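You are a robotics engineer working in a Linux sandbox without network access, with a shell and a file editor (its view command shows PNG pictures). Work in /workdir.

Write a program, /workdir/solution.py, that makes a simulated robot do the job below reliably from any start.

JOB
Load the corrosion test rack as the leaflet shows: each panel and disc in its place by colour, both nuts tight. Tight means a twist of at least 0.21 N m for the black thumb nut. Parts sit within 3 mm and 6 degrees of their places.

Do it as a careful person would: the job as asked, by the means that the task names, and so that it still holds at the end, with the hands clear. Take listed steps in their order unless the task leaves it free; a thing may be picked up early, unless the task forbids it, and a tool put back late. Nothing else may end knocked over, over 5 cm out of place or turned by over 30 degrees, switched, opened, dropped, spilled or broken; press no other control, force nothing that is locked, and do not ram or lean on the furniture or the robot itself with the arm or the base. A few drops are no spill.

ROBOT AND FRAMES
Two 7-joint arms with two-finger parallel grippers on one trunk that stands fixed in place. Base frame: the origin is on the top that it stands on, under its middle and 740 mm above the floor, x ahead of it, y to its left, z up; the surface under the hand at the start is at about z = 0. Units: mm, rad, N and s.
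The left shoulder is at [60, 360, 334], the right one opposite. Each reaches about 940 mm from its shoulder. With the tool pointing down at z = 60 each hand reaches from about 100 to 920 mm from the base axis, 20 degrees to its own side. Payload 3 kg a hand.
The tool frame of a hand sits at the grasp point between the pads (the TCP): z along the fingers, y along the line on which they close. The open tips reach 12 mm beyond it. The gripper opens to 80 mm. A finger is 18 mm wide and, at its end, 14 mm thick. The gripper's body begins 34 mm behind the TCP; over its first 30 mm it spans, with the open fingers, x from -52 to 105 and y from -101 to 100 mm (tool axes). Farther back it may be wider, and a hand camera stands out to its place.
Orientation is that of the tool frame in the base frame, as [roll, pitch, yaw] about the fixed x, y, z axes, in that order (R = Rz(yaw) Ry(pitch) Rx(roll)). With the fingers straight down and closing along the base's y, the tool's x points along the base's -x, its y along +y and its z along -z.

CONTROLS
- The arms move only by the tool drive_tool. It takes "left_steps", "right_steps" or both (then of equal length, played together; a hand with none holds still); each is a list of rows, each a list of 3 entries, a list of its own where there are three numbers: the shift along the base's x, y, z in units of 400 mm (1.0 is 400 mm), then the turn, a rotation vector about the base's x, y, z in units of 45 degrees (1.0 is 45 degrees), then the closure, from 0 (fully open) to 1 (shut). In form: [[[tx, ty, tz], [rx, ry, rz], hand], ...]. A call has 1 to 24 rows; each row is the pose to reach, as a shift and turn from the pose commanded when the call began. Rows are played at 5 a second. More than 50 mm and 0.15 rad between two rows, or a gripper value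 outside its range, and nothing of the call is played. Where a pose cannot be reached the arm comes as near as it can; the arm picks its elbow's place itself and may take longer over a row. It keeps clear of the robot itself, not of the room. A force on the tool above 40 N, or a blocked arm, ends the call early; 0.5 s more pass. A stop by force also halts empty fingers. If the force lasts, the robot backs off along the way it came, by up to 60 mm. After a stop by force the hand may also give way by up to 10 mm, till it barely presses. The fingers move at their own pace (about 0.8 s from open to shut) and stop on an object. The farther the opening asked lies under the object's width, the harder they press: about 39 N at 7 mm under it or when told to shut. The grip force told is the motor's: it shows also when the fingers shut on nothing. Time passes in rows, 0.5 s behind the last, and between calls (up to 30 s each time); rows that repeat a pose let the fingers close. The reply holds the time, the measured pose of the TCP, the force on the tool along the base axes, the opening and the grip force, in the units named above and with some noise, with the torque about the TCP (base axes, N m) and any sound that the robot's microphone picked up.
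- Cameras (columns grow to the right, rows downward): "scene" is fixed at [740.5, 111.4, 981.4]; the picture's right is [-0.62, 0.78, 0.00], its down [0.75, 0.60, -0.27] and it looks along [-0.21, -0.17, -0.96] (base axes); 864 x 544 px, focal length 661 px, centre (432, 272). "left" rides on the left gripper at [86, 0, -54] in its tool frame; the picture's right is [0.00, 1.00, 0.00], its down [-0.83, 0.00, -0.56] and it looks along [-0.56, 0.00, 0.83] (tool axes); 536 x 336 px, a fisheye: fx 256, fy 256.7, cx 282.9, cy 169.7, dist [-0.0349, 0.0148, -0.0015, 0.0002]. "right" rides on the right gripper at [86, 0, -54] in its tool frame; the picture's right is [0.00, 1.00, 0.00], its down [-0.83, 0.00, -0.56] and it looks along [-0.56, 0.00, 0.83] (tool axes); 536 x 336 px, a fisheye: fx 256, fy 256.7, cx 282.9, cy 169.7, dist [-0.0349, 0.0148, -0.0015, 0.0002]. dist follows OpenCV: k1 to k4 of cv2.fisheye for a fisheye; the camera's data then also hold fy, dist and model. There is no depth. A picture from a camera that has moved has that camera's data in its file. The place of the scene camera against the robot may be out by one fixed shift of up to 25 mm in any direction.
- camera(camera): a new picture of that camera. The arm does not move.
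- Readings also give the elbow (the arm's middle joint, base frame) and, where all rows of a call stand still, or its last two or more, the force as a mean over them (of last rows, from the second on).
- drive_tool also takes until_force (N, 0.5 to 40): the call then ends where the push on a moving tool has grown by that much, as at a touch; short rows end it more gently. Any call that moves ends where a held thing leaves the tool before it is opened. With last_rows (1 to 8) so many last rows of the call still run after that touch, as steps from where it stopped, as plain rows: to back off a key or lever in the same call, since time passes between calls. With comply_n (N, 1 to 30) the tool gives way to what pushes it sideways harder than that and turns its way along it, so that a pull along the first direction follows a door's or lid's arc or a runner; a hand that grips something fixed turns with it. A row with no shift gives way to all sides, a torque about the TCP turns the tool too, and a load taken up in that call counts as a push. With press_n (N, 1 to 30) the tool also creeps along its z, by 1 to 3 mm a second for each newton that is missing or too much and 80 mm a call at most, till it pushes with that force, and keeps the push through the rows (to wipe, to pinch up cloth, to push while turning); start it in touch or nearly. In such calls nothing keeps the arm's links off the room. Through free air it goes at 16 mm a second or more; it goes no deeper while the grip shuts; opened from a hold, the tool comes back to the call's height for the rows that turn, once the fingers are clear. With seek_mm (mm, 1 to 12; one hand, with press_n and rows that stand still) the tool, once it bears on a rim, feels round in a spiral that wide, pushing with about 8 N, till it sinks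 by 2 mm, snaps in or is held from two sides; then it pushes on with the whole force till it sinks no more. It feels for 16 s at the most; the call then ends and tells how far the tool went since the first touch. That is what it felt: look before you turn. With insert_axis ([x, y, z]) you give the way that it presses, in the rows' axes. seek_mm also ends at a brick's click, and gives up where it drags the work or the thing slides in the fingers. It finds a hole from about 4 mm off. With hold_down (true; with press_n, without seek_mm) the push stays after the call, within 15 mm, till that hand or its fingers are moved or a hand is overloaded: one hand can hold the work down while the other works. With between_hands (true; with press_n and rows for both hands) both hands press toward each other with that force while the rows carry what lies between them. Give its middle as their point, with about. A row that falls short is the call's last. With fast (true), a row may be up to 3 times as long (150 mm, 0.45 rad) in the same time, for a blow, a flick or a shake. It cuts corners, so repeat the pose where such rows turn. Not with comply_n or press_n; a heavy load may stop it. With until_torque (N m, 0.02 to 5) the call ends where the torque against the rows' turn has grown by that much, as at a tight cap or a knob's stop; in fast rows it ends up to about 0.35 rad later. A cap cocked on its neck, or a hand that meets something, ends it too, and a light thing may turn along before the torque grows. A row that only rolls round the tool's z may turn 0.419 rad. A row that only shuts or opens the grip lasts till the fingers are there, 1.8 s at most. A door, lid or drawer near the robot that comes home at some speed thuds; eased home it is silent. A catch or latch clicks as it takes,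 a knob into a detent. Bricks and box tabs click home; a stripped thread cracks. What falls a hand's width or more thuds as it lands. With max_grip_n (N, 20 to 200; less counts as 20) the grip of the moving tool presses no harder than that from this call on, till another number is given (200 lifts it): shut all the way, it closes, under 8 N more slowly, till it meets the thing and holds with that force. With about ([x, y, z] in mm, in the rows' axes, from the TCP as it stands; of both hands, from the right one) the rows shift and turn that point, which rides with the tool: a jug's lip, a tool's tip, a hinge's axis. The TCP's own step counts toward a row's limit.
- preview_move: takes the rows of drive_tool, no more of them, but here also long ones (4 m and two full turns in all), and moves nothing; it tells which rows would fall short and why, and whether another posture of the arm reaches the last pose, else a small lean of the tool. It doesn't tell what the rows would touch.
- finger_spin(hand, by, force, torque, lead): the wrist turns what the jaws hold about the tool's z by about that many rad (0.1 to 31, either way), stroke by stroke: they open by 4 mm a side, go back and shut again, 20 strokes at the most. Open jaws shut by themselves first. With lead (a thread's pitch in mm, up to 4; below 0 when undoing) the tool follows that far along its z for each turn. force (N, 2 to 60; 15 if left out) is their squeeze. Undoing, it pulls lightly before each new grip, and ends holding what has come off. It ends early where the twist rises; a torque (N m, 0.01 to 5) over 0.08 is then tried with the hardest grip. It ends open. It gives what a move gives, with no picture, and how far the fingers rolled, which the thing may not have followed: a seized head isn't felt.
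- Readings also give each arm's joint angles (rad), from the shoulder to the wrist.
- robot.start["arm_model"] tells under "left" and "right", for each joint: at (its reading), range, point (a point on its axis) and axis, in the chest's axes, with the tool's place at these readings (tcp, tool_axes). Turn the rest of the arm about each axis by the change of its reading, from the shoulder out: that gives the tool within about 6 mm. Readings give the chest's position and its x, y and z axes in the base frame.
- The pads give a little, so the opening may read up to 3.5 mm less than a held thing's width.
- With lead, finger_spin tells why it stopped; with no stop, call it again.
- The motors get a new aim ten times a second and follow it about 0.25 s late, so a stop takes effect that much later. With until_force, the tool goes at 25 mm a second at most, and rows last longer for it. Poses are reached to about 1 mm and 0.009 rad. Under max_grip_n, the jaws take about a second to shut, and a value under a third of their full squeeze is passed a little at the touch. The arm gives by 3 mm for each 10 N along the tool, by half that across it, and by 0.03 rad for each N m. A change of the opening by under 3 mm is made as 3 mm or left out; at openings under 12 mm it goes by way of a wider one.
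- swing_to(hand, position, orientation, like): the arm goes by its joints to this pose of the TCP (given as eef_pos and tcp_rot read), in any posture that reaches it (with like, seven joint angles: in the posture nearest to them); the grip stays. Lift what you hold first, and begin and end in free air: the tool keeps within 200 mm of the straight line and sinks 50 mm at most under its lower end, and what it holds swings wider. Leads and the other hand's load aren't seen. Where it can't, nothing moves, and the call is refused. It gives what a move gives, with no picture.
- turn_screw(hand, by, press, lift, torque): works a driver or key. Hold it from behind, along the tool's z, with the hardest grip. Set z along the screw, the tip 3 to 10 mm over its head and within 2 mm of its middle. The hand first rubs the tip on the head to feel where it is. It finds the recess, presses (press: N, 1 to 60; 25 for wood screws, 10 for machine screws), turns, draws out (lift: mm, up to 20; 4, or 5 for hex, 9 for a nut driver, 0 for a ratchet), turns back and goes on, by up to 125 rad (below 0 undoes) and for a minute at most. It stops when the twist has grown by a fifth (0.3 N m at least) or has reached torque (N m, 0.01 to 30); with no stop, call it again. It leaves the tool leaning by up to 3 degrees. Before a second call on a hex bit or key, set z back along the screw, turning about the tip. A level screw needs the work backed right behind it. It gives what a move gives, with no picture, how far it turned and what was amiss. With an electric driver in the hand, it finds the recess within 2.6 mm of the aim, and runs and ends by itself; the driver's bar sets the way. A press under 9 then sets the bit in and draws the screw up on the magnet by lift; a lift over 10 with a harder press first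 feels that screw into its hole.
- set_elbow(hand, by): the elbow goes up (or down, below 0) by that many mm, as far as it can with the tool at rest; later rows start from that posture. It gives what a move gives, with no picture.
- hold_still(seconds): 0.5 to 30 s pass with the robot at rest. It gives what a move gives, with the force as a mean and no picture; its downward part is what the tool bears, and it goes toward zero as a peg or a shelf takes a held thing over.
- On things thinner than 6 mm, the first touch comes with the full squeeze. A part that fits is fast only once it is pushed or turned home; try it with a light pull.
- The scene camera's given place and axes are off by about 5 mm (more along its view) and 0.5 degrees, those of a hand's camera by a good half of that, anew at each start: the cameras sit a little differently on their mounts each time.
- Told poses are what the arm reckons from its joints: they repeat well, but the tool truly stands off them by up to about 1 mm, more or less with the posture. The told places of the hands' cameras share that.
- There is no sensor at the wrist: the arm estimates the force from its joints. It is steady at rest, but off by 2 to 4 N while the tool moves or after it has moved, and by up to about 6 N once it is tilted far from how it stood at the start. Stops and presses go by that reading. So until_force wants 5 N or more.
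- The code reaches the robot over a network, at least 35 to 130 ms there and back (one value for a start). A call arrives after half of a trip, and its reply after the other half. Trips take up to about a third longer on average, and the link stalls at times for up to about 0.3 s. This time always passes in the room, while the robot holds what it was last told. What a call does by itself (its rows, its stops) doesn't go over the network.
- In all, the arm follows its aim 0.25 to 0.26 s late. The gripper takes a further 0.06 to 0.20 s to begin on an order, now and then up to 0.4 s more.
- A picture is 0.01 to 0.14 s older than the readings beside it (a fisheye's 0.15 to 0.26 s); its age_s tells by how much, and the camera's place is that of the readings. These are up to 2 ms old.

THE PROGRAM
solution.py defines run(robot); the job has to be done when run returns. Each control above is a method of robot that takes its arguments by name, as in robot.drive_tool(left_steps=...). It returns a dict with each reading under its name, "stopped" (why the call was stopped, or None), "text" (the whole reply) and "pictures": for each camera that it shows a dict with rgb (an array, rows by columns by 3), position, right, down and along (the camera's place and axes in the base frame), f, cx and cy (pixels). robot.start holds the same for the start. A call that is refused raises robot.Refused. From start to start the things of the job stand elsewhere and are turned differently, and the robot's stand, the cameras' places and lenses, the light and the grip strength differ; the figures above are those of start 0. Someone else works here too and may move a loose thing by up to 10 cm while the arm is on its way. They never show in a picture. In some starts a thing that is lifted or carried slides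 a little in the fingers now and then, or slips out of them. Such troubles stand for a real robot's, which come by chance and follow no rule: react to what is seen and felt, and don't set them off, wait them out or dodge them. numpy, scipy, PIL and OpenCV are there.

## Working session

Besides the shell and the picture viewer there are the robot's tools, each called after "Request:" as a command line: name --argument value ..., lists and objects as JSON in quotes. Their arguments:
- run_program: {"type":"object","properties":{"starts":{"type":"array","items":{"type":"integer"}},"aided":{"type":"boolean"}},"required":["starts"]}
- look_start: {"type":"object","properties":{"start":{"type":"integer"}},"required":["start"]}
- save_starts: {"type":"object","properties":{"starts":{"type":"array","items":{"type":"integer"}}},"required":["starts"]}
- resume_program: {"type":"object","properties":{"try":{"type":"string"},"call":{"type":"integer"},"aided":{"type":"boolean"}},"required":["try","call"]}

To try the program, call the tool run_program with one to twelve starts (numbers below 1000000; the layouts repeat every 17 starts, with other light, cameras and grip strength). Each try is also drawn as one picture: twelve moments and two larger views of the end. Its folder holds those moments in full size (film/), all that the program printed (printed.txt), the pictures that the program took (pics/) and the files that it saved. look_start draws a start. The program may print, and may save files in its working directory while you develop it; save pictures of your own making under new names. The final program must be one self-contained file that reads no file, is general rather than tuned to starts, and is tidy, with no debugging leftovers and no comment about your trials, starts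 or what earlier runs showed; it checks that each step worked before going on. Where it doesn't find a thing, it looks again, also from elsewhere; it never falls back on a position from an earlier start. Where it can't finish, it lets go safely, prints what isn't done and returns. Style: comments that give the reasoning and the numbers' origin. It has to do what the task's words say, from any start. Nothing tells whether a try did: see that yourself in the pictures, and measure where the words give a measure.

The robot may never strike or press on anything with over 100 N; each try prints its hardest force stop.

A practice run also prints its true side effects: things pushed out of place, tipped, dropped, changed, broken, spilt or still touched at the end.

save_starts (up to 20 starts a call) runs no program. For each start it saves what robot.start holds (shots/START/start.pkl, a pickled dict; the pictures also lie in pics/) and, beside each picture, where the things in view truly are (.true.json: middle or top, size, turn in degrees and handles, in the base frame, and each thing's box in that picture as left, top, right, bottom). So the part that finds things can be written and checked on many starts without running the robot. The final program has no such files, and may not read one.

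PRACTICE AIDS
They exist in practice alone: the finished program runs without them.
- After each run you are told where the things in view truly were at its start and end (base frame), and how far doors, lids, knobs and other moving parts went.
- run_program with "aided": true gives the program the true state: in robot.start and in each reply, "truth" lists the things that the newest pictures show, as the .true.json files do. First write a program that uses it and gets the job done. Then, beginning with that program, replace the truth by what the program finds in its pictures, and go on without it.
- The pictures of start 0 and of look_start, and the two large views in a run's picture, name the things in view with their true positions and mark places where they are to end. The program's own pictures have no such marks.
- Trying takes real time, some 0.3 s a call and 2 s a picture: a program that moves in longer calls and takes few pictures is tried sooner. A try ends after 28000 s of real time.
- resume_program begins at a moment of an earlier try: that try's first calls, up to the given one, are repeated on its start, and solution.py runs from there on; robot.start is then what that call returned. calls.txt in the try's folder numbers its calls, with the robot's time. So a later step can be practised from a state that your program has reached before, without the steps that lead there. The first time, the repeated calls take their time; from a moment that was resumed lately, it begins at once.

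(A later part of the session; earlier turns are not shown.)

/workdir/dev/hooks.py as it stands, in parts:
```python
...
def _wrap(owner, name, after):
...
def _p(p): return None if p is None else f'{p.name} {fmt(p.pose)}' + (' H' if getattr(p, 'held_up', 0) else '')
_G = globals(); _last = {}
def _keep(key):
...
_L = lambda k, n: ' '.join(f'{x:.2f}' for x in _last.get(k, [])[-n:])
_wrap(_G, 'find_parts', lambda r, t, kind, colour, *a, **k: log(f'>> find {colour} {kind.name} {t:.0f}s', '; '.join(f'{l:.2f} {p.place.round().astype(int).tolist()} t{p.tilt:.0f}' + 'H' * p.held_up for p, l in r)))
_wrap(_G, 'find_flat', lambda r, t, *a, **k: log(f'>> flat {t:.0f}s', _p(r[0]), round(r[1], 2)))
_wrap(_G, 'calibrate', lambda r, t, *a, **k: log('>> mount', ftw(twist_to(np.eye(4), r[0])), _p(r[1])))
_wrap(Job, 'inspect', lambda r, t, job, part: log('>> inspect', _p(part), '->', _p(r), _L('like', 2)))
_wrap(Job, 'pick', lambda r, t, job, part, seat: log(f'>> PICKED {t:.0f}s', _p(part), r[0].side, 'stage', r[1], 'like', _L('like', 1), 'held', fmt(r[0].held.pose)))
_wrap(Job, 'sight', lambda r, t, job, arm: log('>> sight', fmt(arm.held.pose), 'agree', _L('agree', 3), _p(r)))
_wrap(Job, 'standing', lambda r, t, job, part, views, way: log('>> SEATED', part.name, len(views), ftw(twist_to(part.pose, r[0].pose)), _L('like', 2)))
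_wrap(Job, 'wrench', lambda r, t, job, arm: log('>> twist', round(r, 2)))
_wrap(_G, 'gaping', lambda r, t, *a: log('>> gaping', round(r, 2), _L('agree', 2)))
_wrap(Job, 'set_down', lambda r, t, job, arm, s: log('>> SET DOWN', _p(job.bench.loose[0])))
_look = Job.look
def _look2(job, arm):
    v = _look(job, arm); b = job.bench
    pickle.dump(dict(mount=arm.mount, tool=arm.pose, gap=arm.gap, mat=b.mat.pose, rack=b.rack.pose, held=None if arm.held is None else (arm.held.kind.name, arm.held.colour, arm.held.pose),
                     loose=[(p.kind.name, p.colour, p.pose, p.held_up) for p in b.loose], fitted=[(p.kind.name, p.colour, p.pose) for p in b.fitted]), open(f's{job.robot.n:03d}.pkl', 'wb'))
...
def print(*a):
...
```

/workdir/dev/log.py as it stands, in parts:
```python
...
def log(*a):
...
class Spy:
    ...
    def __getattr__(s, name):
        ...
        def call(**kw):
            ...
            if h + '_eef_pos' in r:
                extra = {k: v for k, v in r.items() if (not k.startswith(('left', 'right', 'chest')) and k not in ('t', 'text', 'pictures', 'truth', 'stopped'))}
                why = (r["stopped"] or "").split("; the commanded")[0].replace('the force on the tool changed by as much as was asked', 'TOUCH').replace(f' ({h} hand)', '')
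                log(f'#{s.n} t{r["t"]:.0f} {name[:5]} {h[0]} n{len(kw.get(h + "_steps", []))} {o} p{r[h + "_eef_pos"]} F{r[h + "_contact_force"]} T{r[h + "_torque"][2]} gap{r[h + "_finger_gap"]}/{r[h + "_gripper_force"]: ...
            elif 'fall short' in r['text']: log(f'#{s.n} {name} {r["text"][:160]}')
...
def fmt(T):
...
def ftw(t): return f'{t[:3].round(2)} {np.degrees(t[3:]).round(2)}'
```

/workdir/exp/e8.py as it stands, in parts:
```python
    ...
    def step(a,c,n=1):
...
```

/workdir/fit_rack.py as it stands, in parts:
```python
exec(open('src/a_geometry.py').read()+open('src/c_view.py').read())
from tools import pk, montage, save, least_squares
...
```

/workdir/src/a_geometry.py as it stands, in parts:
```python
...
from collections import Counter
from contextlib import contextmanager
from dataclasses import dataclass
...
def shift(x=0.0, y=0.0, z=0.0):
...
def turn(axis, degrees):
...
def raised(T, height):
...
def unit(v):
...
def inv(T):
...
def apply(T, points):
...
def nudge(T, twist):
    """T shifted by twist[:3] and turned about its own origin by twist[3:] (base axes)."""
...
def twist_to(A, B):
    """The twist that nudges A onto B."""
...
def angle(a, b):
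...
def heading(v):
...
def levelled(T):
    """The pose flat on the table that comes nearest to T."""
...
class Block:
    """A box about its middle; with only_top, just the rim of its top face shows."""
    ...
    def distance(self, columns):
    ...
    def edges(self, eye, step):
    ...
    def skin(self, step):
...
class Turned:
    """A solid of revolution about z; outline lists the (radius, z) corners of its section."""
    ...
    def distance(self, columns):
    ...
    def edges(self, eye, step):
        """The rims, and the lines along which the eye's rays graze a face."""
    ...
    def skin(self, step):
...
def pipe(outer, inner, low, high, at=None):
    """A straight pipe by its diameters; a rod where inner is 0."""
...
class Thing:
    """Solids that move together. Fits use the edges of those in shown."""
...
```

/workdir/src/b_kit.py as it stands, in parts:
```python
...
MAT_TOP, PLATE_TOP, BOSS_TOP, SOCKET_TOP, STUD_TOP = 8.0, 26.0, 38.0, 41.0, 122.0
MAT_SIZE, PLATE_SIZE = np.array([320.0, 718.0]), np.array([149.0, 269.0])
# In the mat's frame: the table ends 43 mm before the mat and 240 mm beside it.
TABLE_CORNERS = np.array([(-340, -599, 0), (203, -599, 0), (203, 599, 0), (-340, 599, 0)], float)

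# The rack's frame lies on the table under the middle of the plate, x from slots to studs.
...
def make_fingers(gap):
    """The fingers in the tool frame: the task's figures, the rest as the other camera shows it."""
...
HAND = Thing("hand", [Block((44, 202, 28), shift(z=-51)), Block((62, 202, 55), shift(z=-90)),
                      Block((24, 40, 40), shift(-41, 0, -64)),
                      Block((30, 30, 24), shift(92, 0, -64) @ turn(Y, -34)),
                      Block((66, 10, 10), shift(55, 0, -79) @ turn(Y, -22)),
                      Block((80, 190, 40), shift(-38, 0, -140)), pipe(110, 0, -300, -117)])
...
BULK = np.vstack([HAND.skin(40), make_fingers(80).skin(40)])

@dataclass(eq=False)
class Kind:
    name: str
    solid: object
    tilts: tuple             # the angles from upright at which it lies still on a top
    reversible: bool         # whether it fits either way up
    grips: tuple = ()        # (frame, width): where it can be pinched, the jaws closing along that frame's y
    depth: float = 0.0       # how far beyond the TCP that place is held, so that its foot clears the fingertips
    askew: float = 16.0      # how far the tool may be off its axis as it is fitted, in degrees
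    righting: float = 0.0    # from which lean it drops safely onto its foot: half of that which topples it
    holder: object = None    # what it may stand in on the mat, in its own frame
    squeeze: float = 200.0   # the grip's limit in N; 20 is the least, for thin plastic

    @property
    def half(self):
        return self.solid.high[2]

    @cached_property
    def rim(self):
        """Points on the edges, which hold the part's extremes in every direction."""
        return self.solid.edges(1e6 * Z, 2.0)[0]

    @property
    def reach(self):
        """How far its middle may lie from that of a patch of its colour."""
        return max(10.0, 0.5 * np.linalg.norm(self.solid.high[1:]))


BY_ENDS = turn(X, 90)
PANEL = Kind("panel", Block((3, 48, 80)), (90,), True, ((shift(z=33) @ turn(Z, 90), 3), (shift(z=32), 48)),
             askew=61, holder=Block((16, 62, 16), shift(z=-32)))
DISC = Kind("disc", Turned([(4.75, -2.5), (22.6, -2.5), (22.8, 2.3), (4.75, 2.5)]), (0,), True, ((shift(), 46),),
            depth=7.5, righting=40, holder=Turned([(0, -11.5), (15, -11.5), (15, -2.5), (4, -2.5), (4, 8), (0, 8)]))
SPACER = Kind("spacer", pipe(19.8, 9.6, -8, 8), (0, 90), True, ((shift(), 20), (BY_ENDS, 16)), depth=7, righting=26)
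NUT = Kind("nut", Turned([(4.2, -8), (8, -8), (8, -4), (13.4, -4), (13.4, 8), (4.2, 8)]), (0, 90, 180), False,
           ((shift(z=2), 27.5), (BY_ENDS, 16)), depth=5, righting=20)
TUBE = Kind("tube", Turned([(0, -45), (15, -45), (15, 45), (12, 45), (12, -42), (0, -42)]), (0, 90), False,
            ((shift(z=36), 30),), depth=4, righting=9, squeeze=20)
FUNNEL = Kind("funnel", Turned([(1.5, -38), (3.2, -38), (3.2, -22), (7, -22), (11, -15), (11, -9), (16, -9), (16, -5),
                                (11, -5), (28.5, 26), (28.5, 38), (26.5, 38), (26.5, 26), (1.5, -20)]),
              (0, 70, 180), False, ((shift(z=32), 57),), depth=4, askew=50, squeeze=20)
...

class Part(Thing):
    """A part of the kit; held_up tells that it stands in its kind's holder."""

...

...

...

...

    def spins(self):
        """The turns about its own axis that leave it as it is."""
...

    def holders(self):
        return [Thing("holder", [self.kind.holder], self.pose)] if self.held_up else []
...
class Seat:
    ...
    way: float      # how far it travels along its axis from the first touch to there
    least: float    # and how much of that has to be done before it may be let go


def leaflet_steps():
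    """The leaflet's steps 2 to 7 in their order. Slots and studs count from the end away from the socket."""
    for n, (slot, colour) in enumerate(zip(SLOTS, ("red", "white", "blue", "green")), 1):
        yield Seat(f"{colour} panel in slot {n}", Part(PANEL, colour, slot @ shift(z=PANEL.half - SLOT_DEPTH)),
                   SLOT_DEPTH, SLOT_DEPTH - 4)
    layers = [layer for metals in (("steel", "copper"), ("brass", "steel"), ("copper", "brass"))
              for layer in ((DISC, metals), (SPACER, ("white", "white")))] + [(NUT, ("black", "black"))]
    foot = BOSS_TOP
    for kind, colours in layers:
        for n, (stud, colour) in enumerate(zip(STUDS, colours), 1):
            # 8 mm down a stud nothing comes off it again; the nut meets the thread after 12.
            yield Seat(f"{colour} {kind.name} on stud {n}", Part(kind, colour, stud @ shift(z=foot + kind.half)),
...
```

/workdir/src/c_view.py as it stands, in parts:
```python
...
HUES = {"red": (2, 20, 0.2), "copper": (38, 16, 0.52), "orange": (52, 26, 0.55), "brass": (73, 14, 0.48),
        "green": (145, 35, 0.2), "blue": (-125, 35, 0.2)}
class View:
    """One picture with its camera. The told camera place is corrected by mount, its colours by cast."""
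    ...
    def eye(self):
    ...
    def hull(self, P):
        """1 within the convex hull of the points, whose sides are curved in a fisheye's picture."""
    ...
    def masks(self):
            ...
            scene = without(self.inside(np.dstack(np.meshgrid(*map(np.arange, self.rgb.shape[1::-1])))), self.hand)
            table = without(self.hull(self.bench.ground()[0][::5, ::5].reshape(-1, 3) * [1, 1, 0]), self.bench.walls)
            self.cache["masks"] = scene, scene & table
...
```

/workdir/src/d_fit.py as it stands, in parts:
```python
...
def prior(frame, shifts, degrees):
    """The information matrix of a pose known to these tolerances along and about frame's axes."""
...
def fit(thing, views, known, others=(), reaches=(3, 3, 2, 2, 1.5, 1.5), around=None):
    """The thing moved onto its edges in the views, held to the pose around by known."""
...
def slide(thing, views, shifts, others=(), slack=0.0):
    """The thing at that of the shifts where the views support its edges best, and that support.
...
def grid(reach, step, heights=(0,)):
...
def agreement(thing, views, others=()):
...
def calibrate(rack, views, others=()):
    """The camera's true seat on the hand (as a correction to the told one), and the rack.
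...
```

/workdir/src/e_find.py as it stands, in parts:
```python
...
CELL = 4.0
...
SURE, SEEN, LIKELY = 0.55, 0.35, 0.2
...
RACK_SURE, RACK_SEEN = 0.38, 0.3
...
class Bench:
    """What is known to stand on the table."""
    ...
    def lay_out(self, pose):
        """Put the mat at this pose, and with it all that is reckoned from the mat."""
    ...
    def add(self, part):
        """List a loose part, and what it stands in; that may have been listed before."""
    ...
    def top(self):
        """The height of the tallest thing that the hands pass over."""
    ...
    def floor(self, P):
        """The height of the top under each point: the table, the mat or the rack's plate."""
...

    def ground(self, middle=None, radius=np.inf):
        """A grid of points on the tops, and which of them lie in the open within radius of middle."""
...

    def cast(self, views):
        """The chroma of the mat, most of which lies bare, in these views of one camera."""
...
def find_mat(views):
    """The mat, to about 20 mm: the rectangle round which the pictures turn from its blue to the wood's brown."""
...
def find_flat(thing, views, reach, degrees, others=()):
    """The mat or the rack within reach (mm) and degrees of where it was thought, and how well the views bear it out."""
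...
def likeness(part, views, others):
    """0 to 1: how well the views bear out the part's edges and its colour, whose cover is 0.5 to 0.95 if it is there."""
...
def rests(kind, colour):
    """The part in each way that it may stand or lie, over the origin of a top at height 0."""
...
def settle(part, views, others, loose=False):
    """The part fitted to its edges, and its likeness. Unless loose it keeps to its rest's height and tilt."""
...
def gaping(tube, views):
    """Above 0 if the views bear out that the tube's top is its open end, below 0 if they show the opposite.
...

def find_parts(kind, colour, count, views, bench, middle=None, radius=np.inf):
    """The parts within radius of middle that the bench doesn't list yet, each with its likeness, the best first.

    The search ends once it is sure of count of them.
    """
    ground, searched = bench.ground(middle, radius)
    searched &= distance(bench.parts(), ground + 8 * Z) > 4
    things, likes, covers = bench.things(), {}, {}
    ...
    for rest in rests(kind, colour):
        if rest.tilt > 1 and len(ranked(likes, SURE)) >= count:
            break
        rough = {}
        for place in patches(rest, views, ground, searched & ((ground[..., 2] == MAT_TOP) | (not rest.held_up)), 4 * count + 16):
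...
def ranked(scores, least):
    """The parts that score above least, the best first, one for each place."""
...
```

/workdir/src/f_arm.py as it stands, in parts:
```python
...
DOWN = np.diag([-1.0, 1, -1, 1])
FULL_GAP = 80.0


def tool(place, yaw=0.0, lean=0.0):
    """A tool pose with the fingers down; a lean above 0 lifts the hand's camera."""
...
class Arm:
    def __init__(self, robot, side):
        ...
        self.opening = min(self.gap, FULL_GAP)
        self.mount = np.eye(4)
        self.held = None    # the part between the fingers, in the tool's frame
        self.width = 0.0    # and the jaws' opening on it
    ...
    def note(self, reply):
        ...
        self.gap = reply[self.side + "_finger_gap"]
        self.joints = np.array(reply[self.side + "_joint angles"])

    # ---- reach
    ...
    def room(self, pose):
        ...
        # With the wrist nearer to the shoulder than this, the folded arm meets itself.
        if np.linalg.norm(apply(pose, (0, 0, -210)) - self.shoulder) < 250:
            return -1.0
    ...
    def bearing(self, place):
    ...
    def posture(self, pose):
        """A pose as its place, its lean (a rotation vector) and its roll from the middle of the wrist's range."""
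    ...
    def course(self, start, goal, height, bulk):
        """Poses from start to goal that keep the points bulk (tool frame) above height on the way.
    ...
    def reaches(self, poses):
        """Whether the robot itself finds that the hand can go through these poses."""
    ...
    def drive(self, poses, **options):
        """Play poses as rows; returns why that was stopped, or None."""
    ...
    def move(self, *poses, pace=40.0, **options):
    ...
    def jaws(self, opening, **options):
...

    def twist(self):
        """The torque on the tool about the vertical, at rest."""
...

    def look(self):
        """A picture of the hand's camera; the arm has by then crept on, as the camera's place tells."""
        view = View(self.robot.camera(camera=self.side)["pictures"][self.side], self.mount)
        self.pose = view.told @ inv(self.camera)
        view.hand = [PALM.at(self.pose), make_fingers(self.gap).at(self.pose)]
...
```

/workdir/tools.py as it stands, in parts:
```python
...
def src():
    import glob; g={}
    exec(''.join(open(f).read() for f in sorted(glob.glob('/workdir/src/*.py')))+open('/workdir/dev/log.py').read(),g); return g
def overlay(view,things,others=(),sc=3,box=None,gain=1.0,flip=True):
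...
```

```bash
cd /workdir; python3 - <<'E'
p='src/b_kit.py'; s=open(p).read()
s=s.replace('''# In the mat's frame: the table ends 43 mm before the mat and 240 mm beside it.
TABLE_CORNERS = np.array([(-340, -599, 0), (203, -599, 0), (203, 599, 0), (-340, 599, 0)], float)
''','''# The table's corners in the mat's frame: it ends 43 mm before the mat and 240 mm beside it.
TABLE_LOW, TABLE_HIGH = np.array([-340.0, -599.0]), np.array([203.0, 599.0])
''')
a=s.index('@dataclass(eq=False)\nclass Kind:'); b=s.index('class Part(Thing):')
s=s[:a]+'''@dataclass(eq=False)
class Grip:
    """A place where a part can be pinched. The jaws close along the frame's y and come down its z."""
    frame: np.ndarray
    width: float
    deepest: float      # how far beyond the TCP that place is held; the fingertips lie at 12
    shallowest: float   # and how far out it may lie where the fingertips need room


@dataclass(eq=False)
class Kind:
    name: str
    solid: object
    tilts: tuple             # the angles from upright at which it lies still on a top
    reversible: bool         # whether it fits either way up
    grips: tuple = ()        # the first is the one in which it is fitted
    askew: float = 16.0      # how far the tool may be off its axis as it is fitted, in degrees
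    righting: float = 0.0    # from which lean it settles safely into a rest: half of that which topples it
    holder: object = None    # what it may stand in on the mat, in its own frame
    squeeze: float = 200.0   # the grip's limit in N; 20 is the least, for thin plastic

    @property
    def half(self):
        return self.solid.high[2]

    @property
    def reach(self):
        """How far its middle may lie from that of a patch of its colour."""
        return max(10.0, 0.5 * np.linalg.norm(self.solid.high[1:]))

    @cached_property
    def rim(self):
        """Points on the edges, which hold the part's extremes in every direction."""
        return self.solid.edges(1e6 * Z, 2.0)[0]


BY_ENDS = Grip(turn(X, 90), 16, 5, 10)
PANEL = Kind("panel", Block((3, 48, 80)), (90,), True,
             (Grip(shift(z=27) @ turn(Z, 90), 3, 0, 6), Grip(shift(z=14) @ turn(Y, 90), 48, 9, 12)),
             askew=31, righting=50, holder=Block((16, 62, 16), shift(z=-32)))
DISC = Kind("disc", Turned([(4.75, -2.5), (22.6, -2.5), (22.8, 2.3), (4.75, 2.5)]), (0,), True,
            (Grip(shift(), 46, 4.5, 11.3),), righting=40,
            holder=Turned([(0, -11.5), (15, -11.5), (15, -2.5), (4, -2.5), (4, 8), (0, 8)]))
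SPACER = Kind("spacer", pipe(19.8, 9.6, -8, 8), (0, 90), True, (Grip(shift(), 20, 6.5, 10.3), BY_ENDS), righting=26)
NUT = Kind("nut", Turned([(4.2, -8), (8, -8), (8, -4), (13.4, -4), (13.4, 8), (4.2, 8)]), (0, 90, 180), False,
           (Grip(shift(z=2), 27.5, 5, 9.5), BY_ENDS), righting=20)
TUBE = Kind("tube", Turned([(0, -45), (15, -45), (15, 45), (12, 45), (12, -42), (0, -42)]), (0, 90), False,
            (Grip(shift(z=33), 30, 3, 7.5),), righting=9, squeeze=20)
FUNNEL = Kind("funnel", Turned([(1.5, -38), (3.2, -38), (3.2, -22), (7, -22), (11, -15), (11, -9), (16, -9), (16, -5),
                                (11, -5), (28.5, 26), (28.5, 38), (26.5, 38), (26.5, 26), (1.5, -20)]),
              (0, 70, 180), False, (Grip(shift(z=32), 57, 2, 8),), askew=50, squeeze=20)
# The cup that the funnel comes in. It stays where it is, and from above it looks like the tube.
CUP = Kind("cup", pipe(34, 24, -15, 15), (0,), True)


'''+s[b:]
s=s.replace('''    def holders(self):''','''    def turns(self):
        """The part in all poses that can't be told from this one."""
        flips = [np.eye(4), turn(X, 180)] if self.kind.reversible else [np.eye(4)]
        return [self.at(self.pose @ flip @ spin) for flip in flips for spin in self.spins()]

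    def holders(self):''')
s=s.replace('''    least: float    # and how much of that has to be done before it may be let go
''','''    least: float    # and how much of that has to be done before it may be let go

    def entry(self, depth, inset=7.0, degrees=14.0):
        """How the part stands against its seat once it has gone in by depth.

        A slot is only 1.5 mm longer than a panel is wide, so that goes in by a corner, inset from
        the slot's end. The tilt puts the corner nearly under the grip and lets it sink by 10 mm.
        It is the corner on the side of the slots that are still empty.
        """
        if self.part.kind is not PANEL:
            return shift(z=self.way - depth)
        corner = shift(0, *PANEL.solid.half[1:] * [1, -1])
        return corner @ shift(0, -inset, self.way - depth) @ turn(X, -degrees) @ inv(corner)
''')
open(p,'w').write(s)

p='src/c_view.py'; s=open(p).read()
s=s.replace("self.hull(self.bench.ground()[0][::5, ::5].reshape(-1, 3) * [1, 1, 0])","self.hull(self.bench.table_top(20).reshape(-1, 3))")
open(p,'w').write(s)

p='src/e_find.py'; s=open(p).read()
a=s.index('    def ground(self'); b=s.index('    def cast(self')
s=s[:a]+'''    def table_top(self, cell, low=TABLE_LOW, high=TABLE_HIGH):
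        """A grid of points on the table between two corners, which are given in the mat's frame."""
        u, v = np.meshgrid(*(np.arange(a, b + 1, cell) for a, b in zip(low, high)))
        return apply(self.mat.pose, np.dstack([u, v, 0 * u]))

    def ground(self, middle=None, radius=2000.0):
        """A grid of points on the tops, and which of them lie in the open within radius of middle."""
        middle = self.over_table(self.mat.place if middle is None else middle, 0)
        local = apply(inv(self.mat.pose), middle)[:2]
        P = self.table_top(CELL, *np.clip([local - radius - 60, local + radius + 60], TABLE_LOW, TABLE_HIGH))
        P[..., 2] = self.floor(P)
        return P, (np.linalg.norm((P - middle)[..., :2], axis=-1) < radius) & (distance(self.walls, P + 8 * Z) > 4)

    def over_table(self, place, margin):
        """The nearest place of that height which lies margin inside the table's edges."""
        local = apply(inv(self.mat.pose), place)
        local[:2] = np.clip(local[:2], TABLE_LOW + margin, TABLE_HIGH - margin)
        return apply(self.mat.pose, local)

'''+s[b:]
s=s.replace('''def find_parts(kind, colour, count, views, bench, middle=None, radius=np.inf):
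    """The parts within radius of middle that the bench doesn't list yet, each with its likeness, the best first.

    The search ends once it is sure of count of them.
    """
    ground, searched = bench.ground(middle, radius)
''','''def find_parts(kind, colour, count, views, bench, *area):
    """The parts in an area (see Bench.ground) that aren't listed yet, each with its likeness, the best first.

    It is count of them that are expected. Only if fewer are sure, it tries such that lean on something.
    """
    ground, searched = bench.ground(*area)
''')
s=s.replace('''        if rest.tilt > 1 and len(ranked(likes, SURE)) >= count:
            break
''','''        if kind.reversible and rest.tilt > 1 and not area and len(ranked(likes, SURE)) >= count:
            break
''')
open(p,'w').write(s)

p='src/f_arm.py'; s=open(p).read()
s=s.replace('''        self.mount = np.eye(4)
''','''        self.mount, self.cast = np.eye(4), 0.0      # what the survey finds out about the hand's camera
''')
s=s.replace('''        self.joints = np.array(reply[self.side + "_joint angles"])
''','''        self.elbow = np.array(reply[self.side + "_elbow"])
        self.torque = reply[self.side + "_torque"][2]
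''')
s=s.replace("if np.linalg.norm(apply(pose, (0, 0, -210)) - self.shoulder) < 250:","if np.linalg.norm(apply(pose, WRIST) - self.shoulder) < 250:")
s=s.replace("FULL_GAP = 80.0\n","FULL_GAP = 80.0\nWRIST = (0, 0, -210)\n")
a=s.index('    def twist(self):'); b=s.index('    def look(self):')
s=s[:a]+'''    def tuck(self):
        """Raise the elbow if it has swung out sideways, where it could meet the furniture."""
        sideways = unit(np.cross(Z, apply(self.pose, WRIST) - self.shoulder))
        if abs((self.elbow - self.shoulder) @ sideways) > 80:
            self.note(self.robot.set_elbow(hand=self.side, by=300))

'''+s[b:]
s=s.replace('''["pictures"][self.side], self.mount)
        self.pose''','''["pictures"][self.side], self.mount, self.cast)
        self.pose''')
open(p,'w').write(s)
E
cat > src/g_plan.py <<'E'


# ---------------------------------------------------------------- choosing grasps
# The functions here list tool poses, the best first. What costs time to check is left to Space.

@dataclass(eq=False)
class Grasp:
    part: Part              # turned so that its frame's top is the end that is gripped
    pose: np.ndarray        # the tool's
    grip: Grip
    opening: float = 0.0    # of the jaws on the way in

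    @property
    def held(self):
        return self.part.at(inv(self.pose) @ self.part.pose)


def lean_of(pose):
    return angle(pose[:3, 2], -Z)


def strain(arm, pose):
    """How awkward a pose is for an arm: a lean of 20 degrees counts like a roll of 90 from the middle."""
    return lean_of(pose) / 20 + (arm.posture(pose)[6] / 90) ** 2


def by_cost(options):
    return [option for option, _ in sorted(options, key=score)]


def grasps(arm, part):
    """The ways to pinch a part from above; the hand meets the table beyond a lean of about 50 degrees."""
    options = []
    askews = np.arange(-90, 91, 7.5) if part.kind.reversible else np.arange(-180, 180, 7.5)
    # The line on which the jaws close may slope as much as the part leans out of its rest.
    steepest = 0.2 + np.sin(np.radians(min(abs(part.tilt - tilt) for tilt in (0, *part.kind.tilts))))
    for n, grip in enumerate(part.kind.grips):
        hands = [grip.frame @ turn(Y, askew) @ DOWN @ shift(z=-grip.deepest) for askew in askews]
        for turned, (askew, hand) in itertools.product(part.turns(), zip(askews, hands)):
            pose = turned.pose @ hand
            slope = abs(pose[2, 1])
            if pose[2, 2] < -np.cos(np.radians(53)) and (slope < steepest or part.kind is PANEL):
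                options.append((Grasp(turned, pose, grip), strain(arm, pose) + abs(askew) / 12 + 15 * slope + 4 * n))
    return by_cost(options)


def placings(arm, held, pose, towards):
    """The tool poses that bring a held part to pose, best those in which the camera looks towards a point."""
    options = []
    for spin in held.spins():
        at = pose @ spin @ inv(held.pose)
        if lean_of(at) < 66:
            away = angle(-at[:3, 0] * [1, 1, 0], (towards - at[:3, 3]) * [1, 1, 0])
            options.append((at, strain(arm, at) + away / 90))
    return by_cost(options)


def settings(arm, held, spot, steepest):
    """The tool poses that set a held part down over spot, each with the part as it then comes to rest.

    Only rests count that are tilted by less than steepest, the more upright the better.
    """
    kind, options = held.kind, []
    leans = [turn(Y, degrees) for degrees in range(-60, 61, 5)] + [turn(X, degrees) for degrees in (-42, 42)]
    for leaning, rest in itertools.product(leans, rests(kind, held.colour)):
        part = held.at(leaning @ DOWN @ held.pose)
        off = abs(part.tilt - rest.tilt)
        if kind is PANEL:
            off = min(angle(part.pose[:3, 0], Z), angle(part.pose[:3, 0], -Z))
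        if not rest.held_up and rest.tilt < steepest and off <= max(4, kind.righting):
            for yaw in range(0, 360, 15):
                over = shift(*spot) @ turn(Z, yaw)
                pose = over @ shift(*-part.place[:2], -part.rim()[:, 2].min()) @ leaning @ DOWN
                lying = rest.at(over @ turn(Z, heading(part.axis)) @ rest.pose)
                options.append(((pose, lying), strain(arm, pose) + off / 8 + rest.tilt / 10))
    return by_cost(options)


def meetings(giver, taker, held):
    """The ways to pass a held part on: the giver's pose, and the taker's grasp of it there.

    The hands point at each other and slope down alike, in front of the trunk and above the leaflet's top.
    """
    grip, options = held.kind.grips[0], []
    for turned in held.turns():
        take = turned.pose @ grip.frame @ DOWN @ shift(z=-grip.deepest)
        hands = [HAND.at(take), make_fingers(grip.width + 20).at(take)]
        own = np.vstack([HAND.skin(10), make_fingers(held.kind.grips[-1].width).skin(5)])
        if angle(Z, take[:3, 2]) > 125 or distance(hands, own).min() < 4:
            continue
        ahead, up = unit(Z - take[:3, 2]), -unit(Z + take[:3, 2])
        between = shift(*held.place)
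        between[:3, :3] = np.c_[ahead, np.cross(up, ahead), up]
        for x, y, yaw in itertools.product((480, 400, 560), (0, -100, 100), (0, -25, 25)):
            give = shift(x, y, 280) @ turn(Z, heading(taker.shoulder - giver.shoulder) + yaw) @ inv(between)
            grasp = Grasp(turned.at(give @ turned.pose), give @ take, grip, grip.width + 20)
            options.append(((give, grasp), strain(giver, give) + strain(taker, grasp.pose) + np.hypot(x - 480, y) / 200))
    return by_cost(options)


class Space:
    """What a hand has to keep clear of: the large things as they are, the small ones as points on their skins."""

    def __init__(self, bench, but=None):
        plate, *fittings = bench.rack.solids
        self.large = [bench.table, bench.mat, bench.fences, *bench.walls, Thing("plate", [plate], bench.rack.pose)]
        small = [Thing("fittings", fittings, bench.rack.pose), *bench.holders, *bench.parts()]
        self.points = np.vstack([thing.skin(4) for thing in small if thing is not but])
        self.body = HAND.skin(40)

    def fingers_clear(self, pose, opening, margin):
        """The fingers may come as near as 0.7 mm to a top, since that is felt and does no harm."""
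        fingers = make_fingers(opening).at(pose)
        return distance(self.large, fingers.skin(10)).min() > 0.7 and fingers.distance(self.points, 8).min() > margin

    def body_clear(self, pose, margin):
        return (distance(self.large, apply(pose, self.body)).min() > margin
                and HAND.at(pose).distance(self.points, margin + 1).min() > margin)

    def admit(self, grasp, margin):
        """The grasp as deep and with as wide an opening as there is room for; or None."""
        grip = grasp.grip
        if self.body_clear(grasp.pose, 3 + 2 * margin) and HAND.distance(grasp.held.rim()).min() > 3:
            for back, play in itertools.product(np.arange(0, grip.shallowest - grip.deepest + 0.1, 0.75), (14, 8)):
                pose = grasp.pose @ shift(z=-back)
                if self.fingers_clear(pose, grip.width + play, margin):
                    return Grasp(grasp.part, pose, grip, grip.width + play)
        return None

    def lowest(self, pose, axis, seat, opening):
        """How far up the axis from pose the hand has to stop on its way to a seat; None if that is too early."""
        for height in np.arange(0, seat.way - seat.least + 0.1, 2.0):
            at = shift(*(height * axis)) @ pose
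            if self.body_clear(at, 4) and self.fingers_clear(at, opening, 0.5):
                return height
        return None


def free_spots(bench, near, but=None):
    """Places on the mat with the most room round them, the nearer the better."""
    P = bench.table_top(20, (-100, -320), (120, 320)).reshape(-1, 3) + MAT_TOP * Z
    things = [thing for thing in [bench.rack, *bench.holders, *bench.parts(), *bench.walls] if thing is not but]
    room = distance(things, P + 12 * Z, within=90)
    spots = []
    for spot in P[np.argsort(np.linalg.norm(P - near, axis=1) / 10 - room + 1e3 * (room < 35))]:
        if all(np.linalg.norm(spot - other) > 60 for other in spots):
            spots.append(spot)
    return spots[:4]
E
cat > src/h_job.py <<'E'


# ---------------------------------------------------------------- the job

# Out to the side and above the leaflet, where a hand is in the way of neither the other one nor its view.
PARKS = {"right": (380, -520, 330), "left": (400, 480, 330)}
# The force reading is off by up to 4 N in motion, and the loose rack slides from about 30 N on.
TOUCH, PUSH = 9, 8
# The jaws read about this much under a held part's width, and open this much beyond it to let go.
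PAD_GIVE, RELEASE = 0.7, 8
# The task asks for 0.21 N m. A measurement is good to 0.1 N m, so this much has to show, twice.
NUT_TWIST = 0.33


class Mishap(Exception):
    """A step went wrong in a way that a new attempt may mend. A part that went astray is near place."""

    def __init__(self, text, place=None):
        super().__init__(text)
        self.place = place


class Hopeless(Exception):
    """The job can't be finished."""


class Job:
    def __init__(self, robot):
        self.robot = robot
        self.arms = [Arm(robot, side) for side in PARKS]
        mat = find_mat([View(picture) for picture in robot.start["pictures"].values()])
        self.bench = Bench(mat, [arm.shoulder for arm in self.arms])
        self.todo, self.done = list(leaflet_steps()), []
        self.parked = set()
        self.shunned = []   # tool poses at which a hand met something unseen

    # ---- getting about

    def other(self, arm):
        return self.arms[arm is self.arms[0]]

    def arms_for(self, place):
        """The arm that holds something; else both, first the one that has the place nearer to mid reach."""
        return ([arm for arm in self.arms if arm.held is not None]
                or sorted(self.arms, key=lambda arm: abs(np.linalg.norm((place - arm.shoulder)[:2]) - 420)))

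    def route(self, arm, goal, *then):
        """Poses that take a hand to goal over all that stands on the table, if it can go on through then; or None."""
        if any(np.linalg.norm(twist_to(goal, bad) * [1, 1, 1, 40, 40, 40]) < 20 for bad in self.shunned):
            return None
        if self.other(arm).held is None:
            self.park(self.other(arm))
        bulk = BULK if arm.held is None else np.vstack([BULK, arm.held.rim()])
        for height in (self.bench.top() + 15, 290):
            path = arm.course(arm.aim, goal, height, bulk)
            if all(distance(self.bench.walls, apply(pose, bulk)).min() > 8 for pose in path[1:-1]):
                return path if arm.reaches([*path, *then]) else None
        return None

    def follow(self, arm, *poses, **options):
        self.parked.discard(arm)
        stopped = arm.move(*poses, **options)
        self.check_grip(arm)
        if stopped:
            self.shunned.append(poses[-1])
            raise Mishap(f"the {arm.side} hand was stopped on its way")

    def travel(self, arm, path):
        self.follow(arm, *path)
        arm.tuck()

    def park(self, arm):
        if arm not in self.parked:
            arm.move(*arm.course(arm.aim, tool(self.bench.over_table(PARKS[arm.side], 150)), 290, BULK))
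            arm.tuck()
            self.parked.add(arm)

    # ---- looking

    def look(self, arm):
        view = arm.look()
        view.bench = self.bench
        return view

    def view_of(self, arm, target, span, yaw, lean):
        """A picture of target from span mm away, with the tool about at that yaw and lean; None out of reach."""
        space = Space(self.bench)
        changes = sorted(itertools.product(range(-180, 180, 15), (0, -10, -20, 12, 24)),
                         key=lambda change: abs(change[0]) / 30 + abs(change[1]) / 10)
        for more_yaw, more_lean in changes:
            pose = tool((0, 0, 0), yaw + more_yaw, lean + more_lean)
            camera = pose @ arm.camera
            pose = shift(*(target - camera[:3, 3] - span * camera[:3, 2])) @ pose
            bulk = BULK if arm.held is None else np.vstack([BULK, arm.held.rim()])
            too_low = max(0, self.bench.top() + 15 - apply(pose, bulk)[:, 2].min())
            pose = shift(*(camera[:3, 2] * too_low / camera[2, 2])) @ pose
            path = arm.room(pose) > 0.15 and space.body_clear(pose, 25) and self.route(arm, pose)
            if path:
                self.travel(arm, path)
                return self.look(arm)
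        return None

    def views_round(self, target, span, yaws=None, lean=5):
        """Pictures of target from two sides, by the better arm that can take them."""
        views = []
        for arm in self.arms_for(target):
            for yaw in yaws or [arm.bearing(target) + arm.mid_roll + roll for roll in (-55, 55)]:
                view = self.view_of(arm, target, span, yaw, lean)
                # Where the arm can't turn as asked, two pictures may come out much alike.
                if view and all(angle(view.eye - target, old.eye - target) > 20 for old in views):
                    views.append(view)
                if len(views) > 1:
                    return views
        return views

    def sweep(self, arm, yaw, lean):
        """Pictures of the arm's half of the table, from its end to the middle."""
        side, mat = np.sign(arm.shoulder[1]), self.bench.mat.pose
        views = [self.view_of(arm, apply(mat, (20, side * v, 0)), 380, heading(mat[:3, 0]) + yaw, lean)
                 for v in (430, 250, 70)]
        return [view for view in views if view]

    def survey(self):
        """Look over the table, calibrate both hand cameras on the rack, and list the parts."""
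        bench, views = self.bench, []
        for arm in self.arms:
            # The panels on the left would be edge-on from straight above, so that half is seen aslant.
            seen = self.sweep(arm, *((0, 24) if arm.side == "right" else (180, 12)))
            if not views:
                self.locate_rack(seen[-1:])
            side = np.sign(arm.shoulder[1])
            middle = arm.bearing(bench.rack.place) + arm.mid_roll
            close = [self.view_of(arm, bench.rack.place + 40 * Z, 200, middle + side * roll, lean)
                     for roll, lean in ((70, 20), (-20, -10), (-110, 10))]
            close = [view for view in close if view]
            arm.mount, rack = calibrate(bench.rack, close)
            if agreement(rack, close) < RACK_SURE:
                self.locate_rack(close)
                arm.mount, rack = calibrate(bench.rack, close)
            bench.rack = rack.at(levelled(rack.pose))
            arm.cast = bench.cast(seen + close)
            for view in seen + close:
                view.pose, view.cast = view.told @ arm.mount, arm.cast
            views += seen + close
        bench.lay_out(find_flat(bench.mat, views, 36, 3)[0].pose)
        self.take_stock(views)
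        for yaw in (90, -90):
            if self.missing():
                views += [view for arm in self.arms for view in self.sweep(arm, yaw, 10)]
                self.take_stock(views)

    def locate_rack(self, views=()):
        """Find the rack, which may have been moved by 100 mm; in more pictures if these don't show it."""
        bench = self.bench
        rack, seen = find_flat(bench.rack, views, 130, 9, bench.loose)
        if seen < RACK_SURE:
            rack, seen = find_flat(bench.rack, self.views_round(bench.rack.place, 330), 150, 45, bench.loose)
        if seen < RACK_SEEN:
            raise Hopeless("the rack isn't found")
        bench.rack = rack

    def missing(self):
        """How many parts of each kind and colour are still needed, but neither listed nor held."""
        needed = Counter((seat.part.kind, seat.part.colour) for seat in self.todo)
        held = [arm.held for arm in self.arms if arm.held is not None]
        return needed - Counter((part.kind, part.colour) for part in self.bench.loose + held)

    def take_stock(self, views, *area):
        """List the missing parts that the views show: coloured and large ones first, which no other resembles."""
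        bench, missing = self.bench, self.missing()
        for kind, colour in sorted(missing, key=lambda key: (key[1] not in HUES, -key[0].half)):
            if kind is SPACER and not any(holder.name == "white cup" for holder in bench.holders):
                bench.holders += [cup for cup, like in find_parts(CUP, "white", 1, views, bench)[:1] if like > SURE]
            count = missing[kind, colour]
            for part, like in find_parts(kind, colour, count, views, bench, *area)[:count + 2]:
                if self.missing()[kind, colour]:
                    # Only close pictures tell which way up a part is, and how it lies after a fall.
                    plain = kind.reversible and part.tilt < 5 and like > SURE and not area
                    part = part if plain else self.inspect(part)
                    if part:
                        bench.add(part)

    def inspect(self, part):
        """The part as close pictures from two sides show it; None if they don't."""
        if part.kind is TUBE and 45 < part.tilt < 135:
            # A low look at each end tells which of them is open.
            views = self.views_round(part.place, 170, [heading(part.axis) + yaw for yaw in (15, 165)], lean=-18)
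        else:
            views = self.views_round(part.place, 170)
        found = find_parts(part.kind, part.colour, 1, views, self.bench, part.place, 1.5 * part.kind.reach)
        if not found or found[0][1] < SEEN:
            return None
        part = found[0][0]
        return part.at(part.pose @ turn(Y, 180)) if part.kind is TUBE and gaping(part, views) < 0 else part

    def search(self, place):
        """Look for the missing parts as far round a place as they are moved, or mostly roll."""
        place = self.bench.over_table(np.r_[place[:2], MAT_TOP], 60)
        self.take_stock(self.views_round(place, 340), place, 230)

    # ---- picking up

    def choose(self, seat):
        """A loose part for the seat: one that stands upright if there is any."""
        wanted = seat.part.kind, seat.part.colour
        for yaw in (None, 0, 120, -120):
            if yaw is not None:
                self.take_stock([view for arm in self.arms for view in self.sweep(arm, yaw, 15)])
            parts = [part for part in self.bench.loose if (part.kind, part.colour) == wanted]
            if parts:
                return min(parts, key=lambda part: part.tilt > 20)
        raise Hopeless(f"no {seat.part.name} is to be found")

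    def plans(self, part, seat):
        """(arm, grasp, steepest): first the grasps in which the part can go straight to its seat.

        Then those from which it can be set down more upright, and at last those that just get it
        out of a tight place; steepest is the tilt which it is then to stay under. A panel can't be
        stood up on the mat, so it is passed to the other hand instead.
        """
        space, spots = Space(self.bench, part), free_spots(self.bench, part.place, part)
        options = {arm: grasps(arm, part) for arm in self.arms_for(part.place)}

        def onward(arm, grasp, steepest):
            held, grip = grasp.held, grasp.grip
            if steepest is None:
                return self.seatings(arm, held, grip.width, seat, space)
            if part.kind is PANEL:
                return self.passings(arm, held, space)
            return self.set_downs(arm, held, grip.width, spots, steepest, space)

        for steepest, margin, arm in itertools.product((None, part.tilt - 10, part.tilt + 25), (4, 1.5), options):
            dead_ends = set()
            for grasp in options[arm]:
                way_on = tuple(np.round(grasp.held.axis, 1)), grasp.grip
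                fitting = grasp.grip is part.kind.grips[0] and angle(grasp.held.axis, -Z) < part.kind.askew
                if way_on in dead_ends or steepest is None and not fitting:
                    continue
                grasp = space.admit(grasp, margin)
                if grasp and min(arm.room(grasp.pose), arm.room(raised(grasp.pose, 130))) > 0.1:
                    if next(onward(arm, grasp, steepest), None):
                        yield arm, grasp, steepest
                    else:
                        dead_ends.add(way_on)

    def seatings(self, arm, held, width, seat, space):
        """The tool poses with the held part in its seat, each with that in which it is about to enter."""
        goal = self.bench.rack.pose @ seat.part.pose
        for pose in placings(arm, held, goal, self.bench.rack.place):
            entering, over = (goal @ seat.entry(depth) @ inv(goal) @ pose for depth in (7, -10))
            if (space.lowest(pose, goal[:3, 2], seat, width + RELEASE) is not None and space.body_clear(entering, 4)
                    and min(arm.room(pose), arm.room(raised(over, 20))) > 0.1):
                yield pose, over

    def set_downs(self, arm, held, width, spots, steepest, space):
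        for spot in spots:
            for pose, rest in settings(arm, held, spot, steepest):
                if (space.body_clear(pose, 4) and space.fingers_clear(raised(pose, 0.5), width + RELEASE, 3)
                        and rest.distance(space.points).min() > 8
                        and min(arm.room(pose), arm.room(raised(pose, 130))) > 0.1):
                    yield pose, rest

    def passings(self, arm, held, space):
        taker = self.other(arm)
        for pose, grasp in meetings(arm, taker, held):
            if all(hand.room(at @ shift(z=-back)) > 0.15 and space.body_clear(at @ shift(z=-back), 15)
                   for hand, at in ((arm, pose), (taker, grasp.pose)) for back in (0, 70)):
                yield pose, grasp

    def recognise(self, part, views, listed):
        """The part as these last pictures show it, to about half a millimetre; it replaces the one listed."""
        self.bench.loose.remove(listed)
        others = self.bench.things()
        seen, like = settle(slide(part, views, grid(7, 1), others)[0], views, others)
        if like < SEEN:
            raise Mishap(f"the {part.name} was no longer where it had been", part.place)
        self.bench.add(seen)
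        return seen

    def pick(self, part, seat):
        """Take a part; returns the arm, and the tilt under which the part has to be set down first, if at all."""
        # The hand that is about to take a panel sees it edge-on, so that is looked at beforehand.
        if part.kind is PANEL:
            part = self.recognise(part, self.views_round(part.place, 170), part)
        for arm, grasp, steepest in itertools.islice(self.plans(part, seat), 60):
            path = self.route(arm, raised(grasp.pose, 45), grasp.pose)
            if path:
                break
        else:
            raise Hopeless(f"the {part.name} lies where no hand can take it")
        arm.opening = grasp.opening
        self.travel(arm, path)
        if part.kind is not PANEL:
            part = self.recognise(grasp.part, [self.look(arm)], part)
            grasp = Grasp(part, part.pose @ inv(grasp.held.pose), grasp.grip, grasp.opening)
        self.bench.loose.remove(part)

        # On a thin part that lies flat every tenth counts, so there the fingertips feel for the top.
        tips = make_fingers(grasp.opening).at(grasp.pose).skin(10)
        feel = 3 * ((tips[:, 2] - self.bench.floor(tips)).min() < 2 and np.ptp(part.rim()[:, 2]) < 8)
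        stopped = (arm.move(raised(grasp.pose, 22), pace=25)
                   or arm.move(raised(grasp.pose, -feel), pace=3 if feel else 6, until_force=TOUCH))
        if stopped and arm.pose[2, 3] > grasp.pose[2, 3] + 2.5:
            self.shunned.append(path[-1])
            arm.move(raised(arm.aim, 45))
            raise Mishap(f"the fingers met something above the {part.name}", part.place)
        if not self.pinch(arm, grasp):
            arm.move(raised(arm.aim, 45))
            raise Mishap(f"the jaws didn't shut on the {part.name}", part.place)
        self.follow(arm, raised(arm.aim, 30), pace=12)
        return arm, steepest

    def pinch(self, arm, grasp):
        """Shut the jaws, and tell whether they have the part; if not, they open again."""
        arm.jaws(0, max_grip_n=grasp.part.kind.squeeze)
        if abs(arm.gap + PAD_GIVE - grasp.grip.width) > 2:
            arm.jaws(grasp.opening)
            return False
        # The jaws draw the part to their middle; along the pads it stays as it was met.
        missed = inv(arm.pose) @ grasp.pose
        missed[1, 3] = 0
        arm.held, arm.width = Part(grasp.part.kind, grasp.part.colour, missed @ grasp.held.pose), arm.gap
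        return True

    def check_grip(self, arm):
        if arm.held is not None and arm.gap < arm.width - 1.8:
            name, arm.held = arm.held.name, None
            arm.jaws(30)
            raise Mishap(f"the {name} slipped out of the fingers", arm.pose[:3, 3])

    def let_go(self, arm, axis, by=45):
        arm.held = None
        arm.jaws(arm.width + RELEASE)
        arm.drive([arm.aim] * 2)
        arm.move(shift(*(by * axis)) @ arm.aim, pace=15)

    def set_down(self, arm, steepest=181):
        """Put the held part on a free spot of the mat, and see how it has come to rest."""
        space, spots = Space(self.bench), free_spots(self.bench, arm.pose[:3, 3])
        for pose, rest in itertools.islice(self.set_downs(arm, arm.held, arm.width, spots, steepest, space), 40):
            path = self.route(arm, raised(pose, 20), pose)
            if path:
                break
        else:
            raise Hopeless(f"there is no place to put the {arm.held.name} down")
        self.travel(arm, path)
        arm.move(raised(pose, -2), pace=4, until_force=6)
        self.check_grip(arm)
        # A panel that topples lies on the lower finger, which has to be drawn out lengthwise.
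        self.let_go(arm, -arm.pose[:3, 2] if rest.kind is PANEL else Z)
        part = self.inspect(rest)
        if part is None:
            raise Mishap(f"the {rest.name} didn't stay where it was put", rest.place)
        self.bench.add(part)

    def hand_over(self, giver):
        """Pass the held part to the other hand, which takes it as it is to be fitted; returns that arm."""
        taker = self.other(giver)
        for pose, grasp in itertools.islice(self.passings(giver, giver.held, Space(self.bench)), 12):
            path = self.route(giver, pose)
            if path:
                self.travel(giver, path)
                path = self.route(taker, grasp.pose @ shift(z=-70), grasp.pose)
                if path:
                    break
        else:
            raise Mishap(f"the hands can't pass the {giver.held.name}")
        taker.opening = grasp.opening
        self.travel(taker, path)
        taken = not taker.move(grasp.pose, pace=8, until_force=TOUCH) and self.pinch(taker, grasp)
        if not taken:
            taker.move(path[-1])
            raise Mishap(f"the other hand missed the {giver.held.name}")
        self.let_go(giver, -giver.pose[:3, 2], 70)
        return taker

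    # ---- fitting

    def sight(self, arm):
        """One picture for how the part lies in the fingers and where the rack is; tells whether that was seen."""
        bench, view = self.bench, self.look(arm)
        held = arm.held.at(arm.pose @ arm.held.pose)
        # Between flat pads it can slide along them and turn about the line on which they close.
        # Of that a panel, which is edge-on, shows only how far it has sunk.
        free = 0 if held.kind is PANEL else 1
        slips = [x * arm.pose[:3, 0] + z * arm.pose[:3, 2] for x in range(-6 * free, 6 * free + 1) for z in range(-4, 10)]
        tries = [slide(held.at(arm.pose @ turn(Y, degrees) @ arm.held.pose), [view], np.array(slips))
                 for degrees in range(-24 * free, 24 * free + 1, 4)]
        known = prior(arm.pose, (0.1 + 2 * free, 0.5, 1 + free), (1, 0.1 + 4 * free, 1))
        tries = [fit(start, [view], known) for start in (held, max(tries, key=score)[0])]
        stayed, slid = (agreement(part, [view]) for part in tries)
        held = tries[int(slid > stayed + 0.04)]
        arm.held = held.at(inv(arm.pose) @ held.pose)

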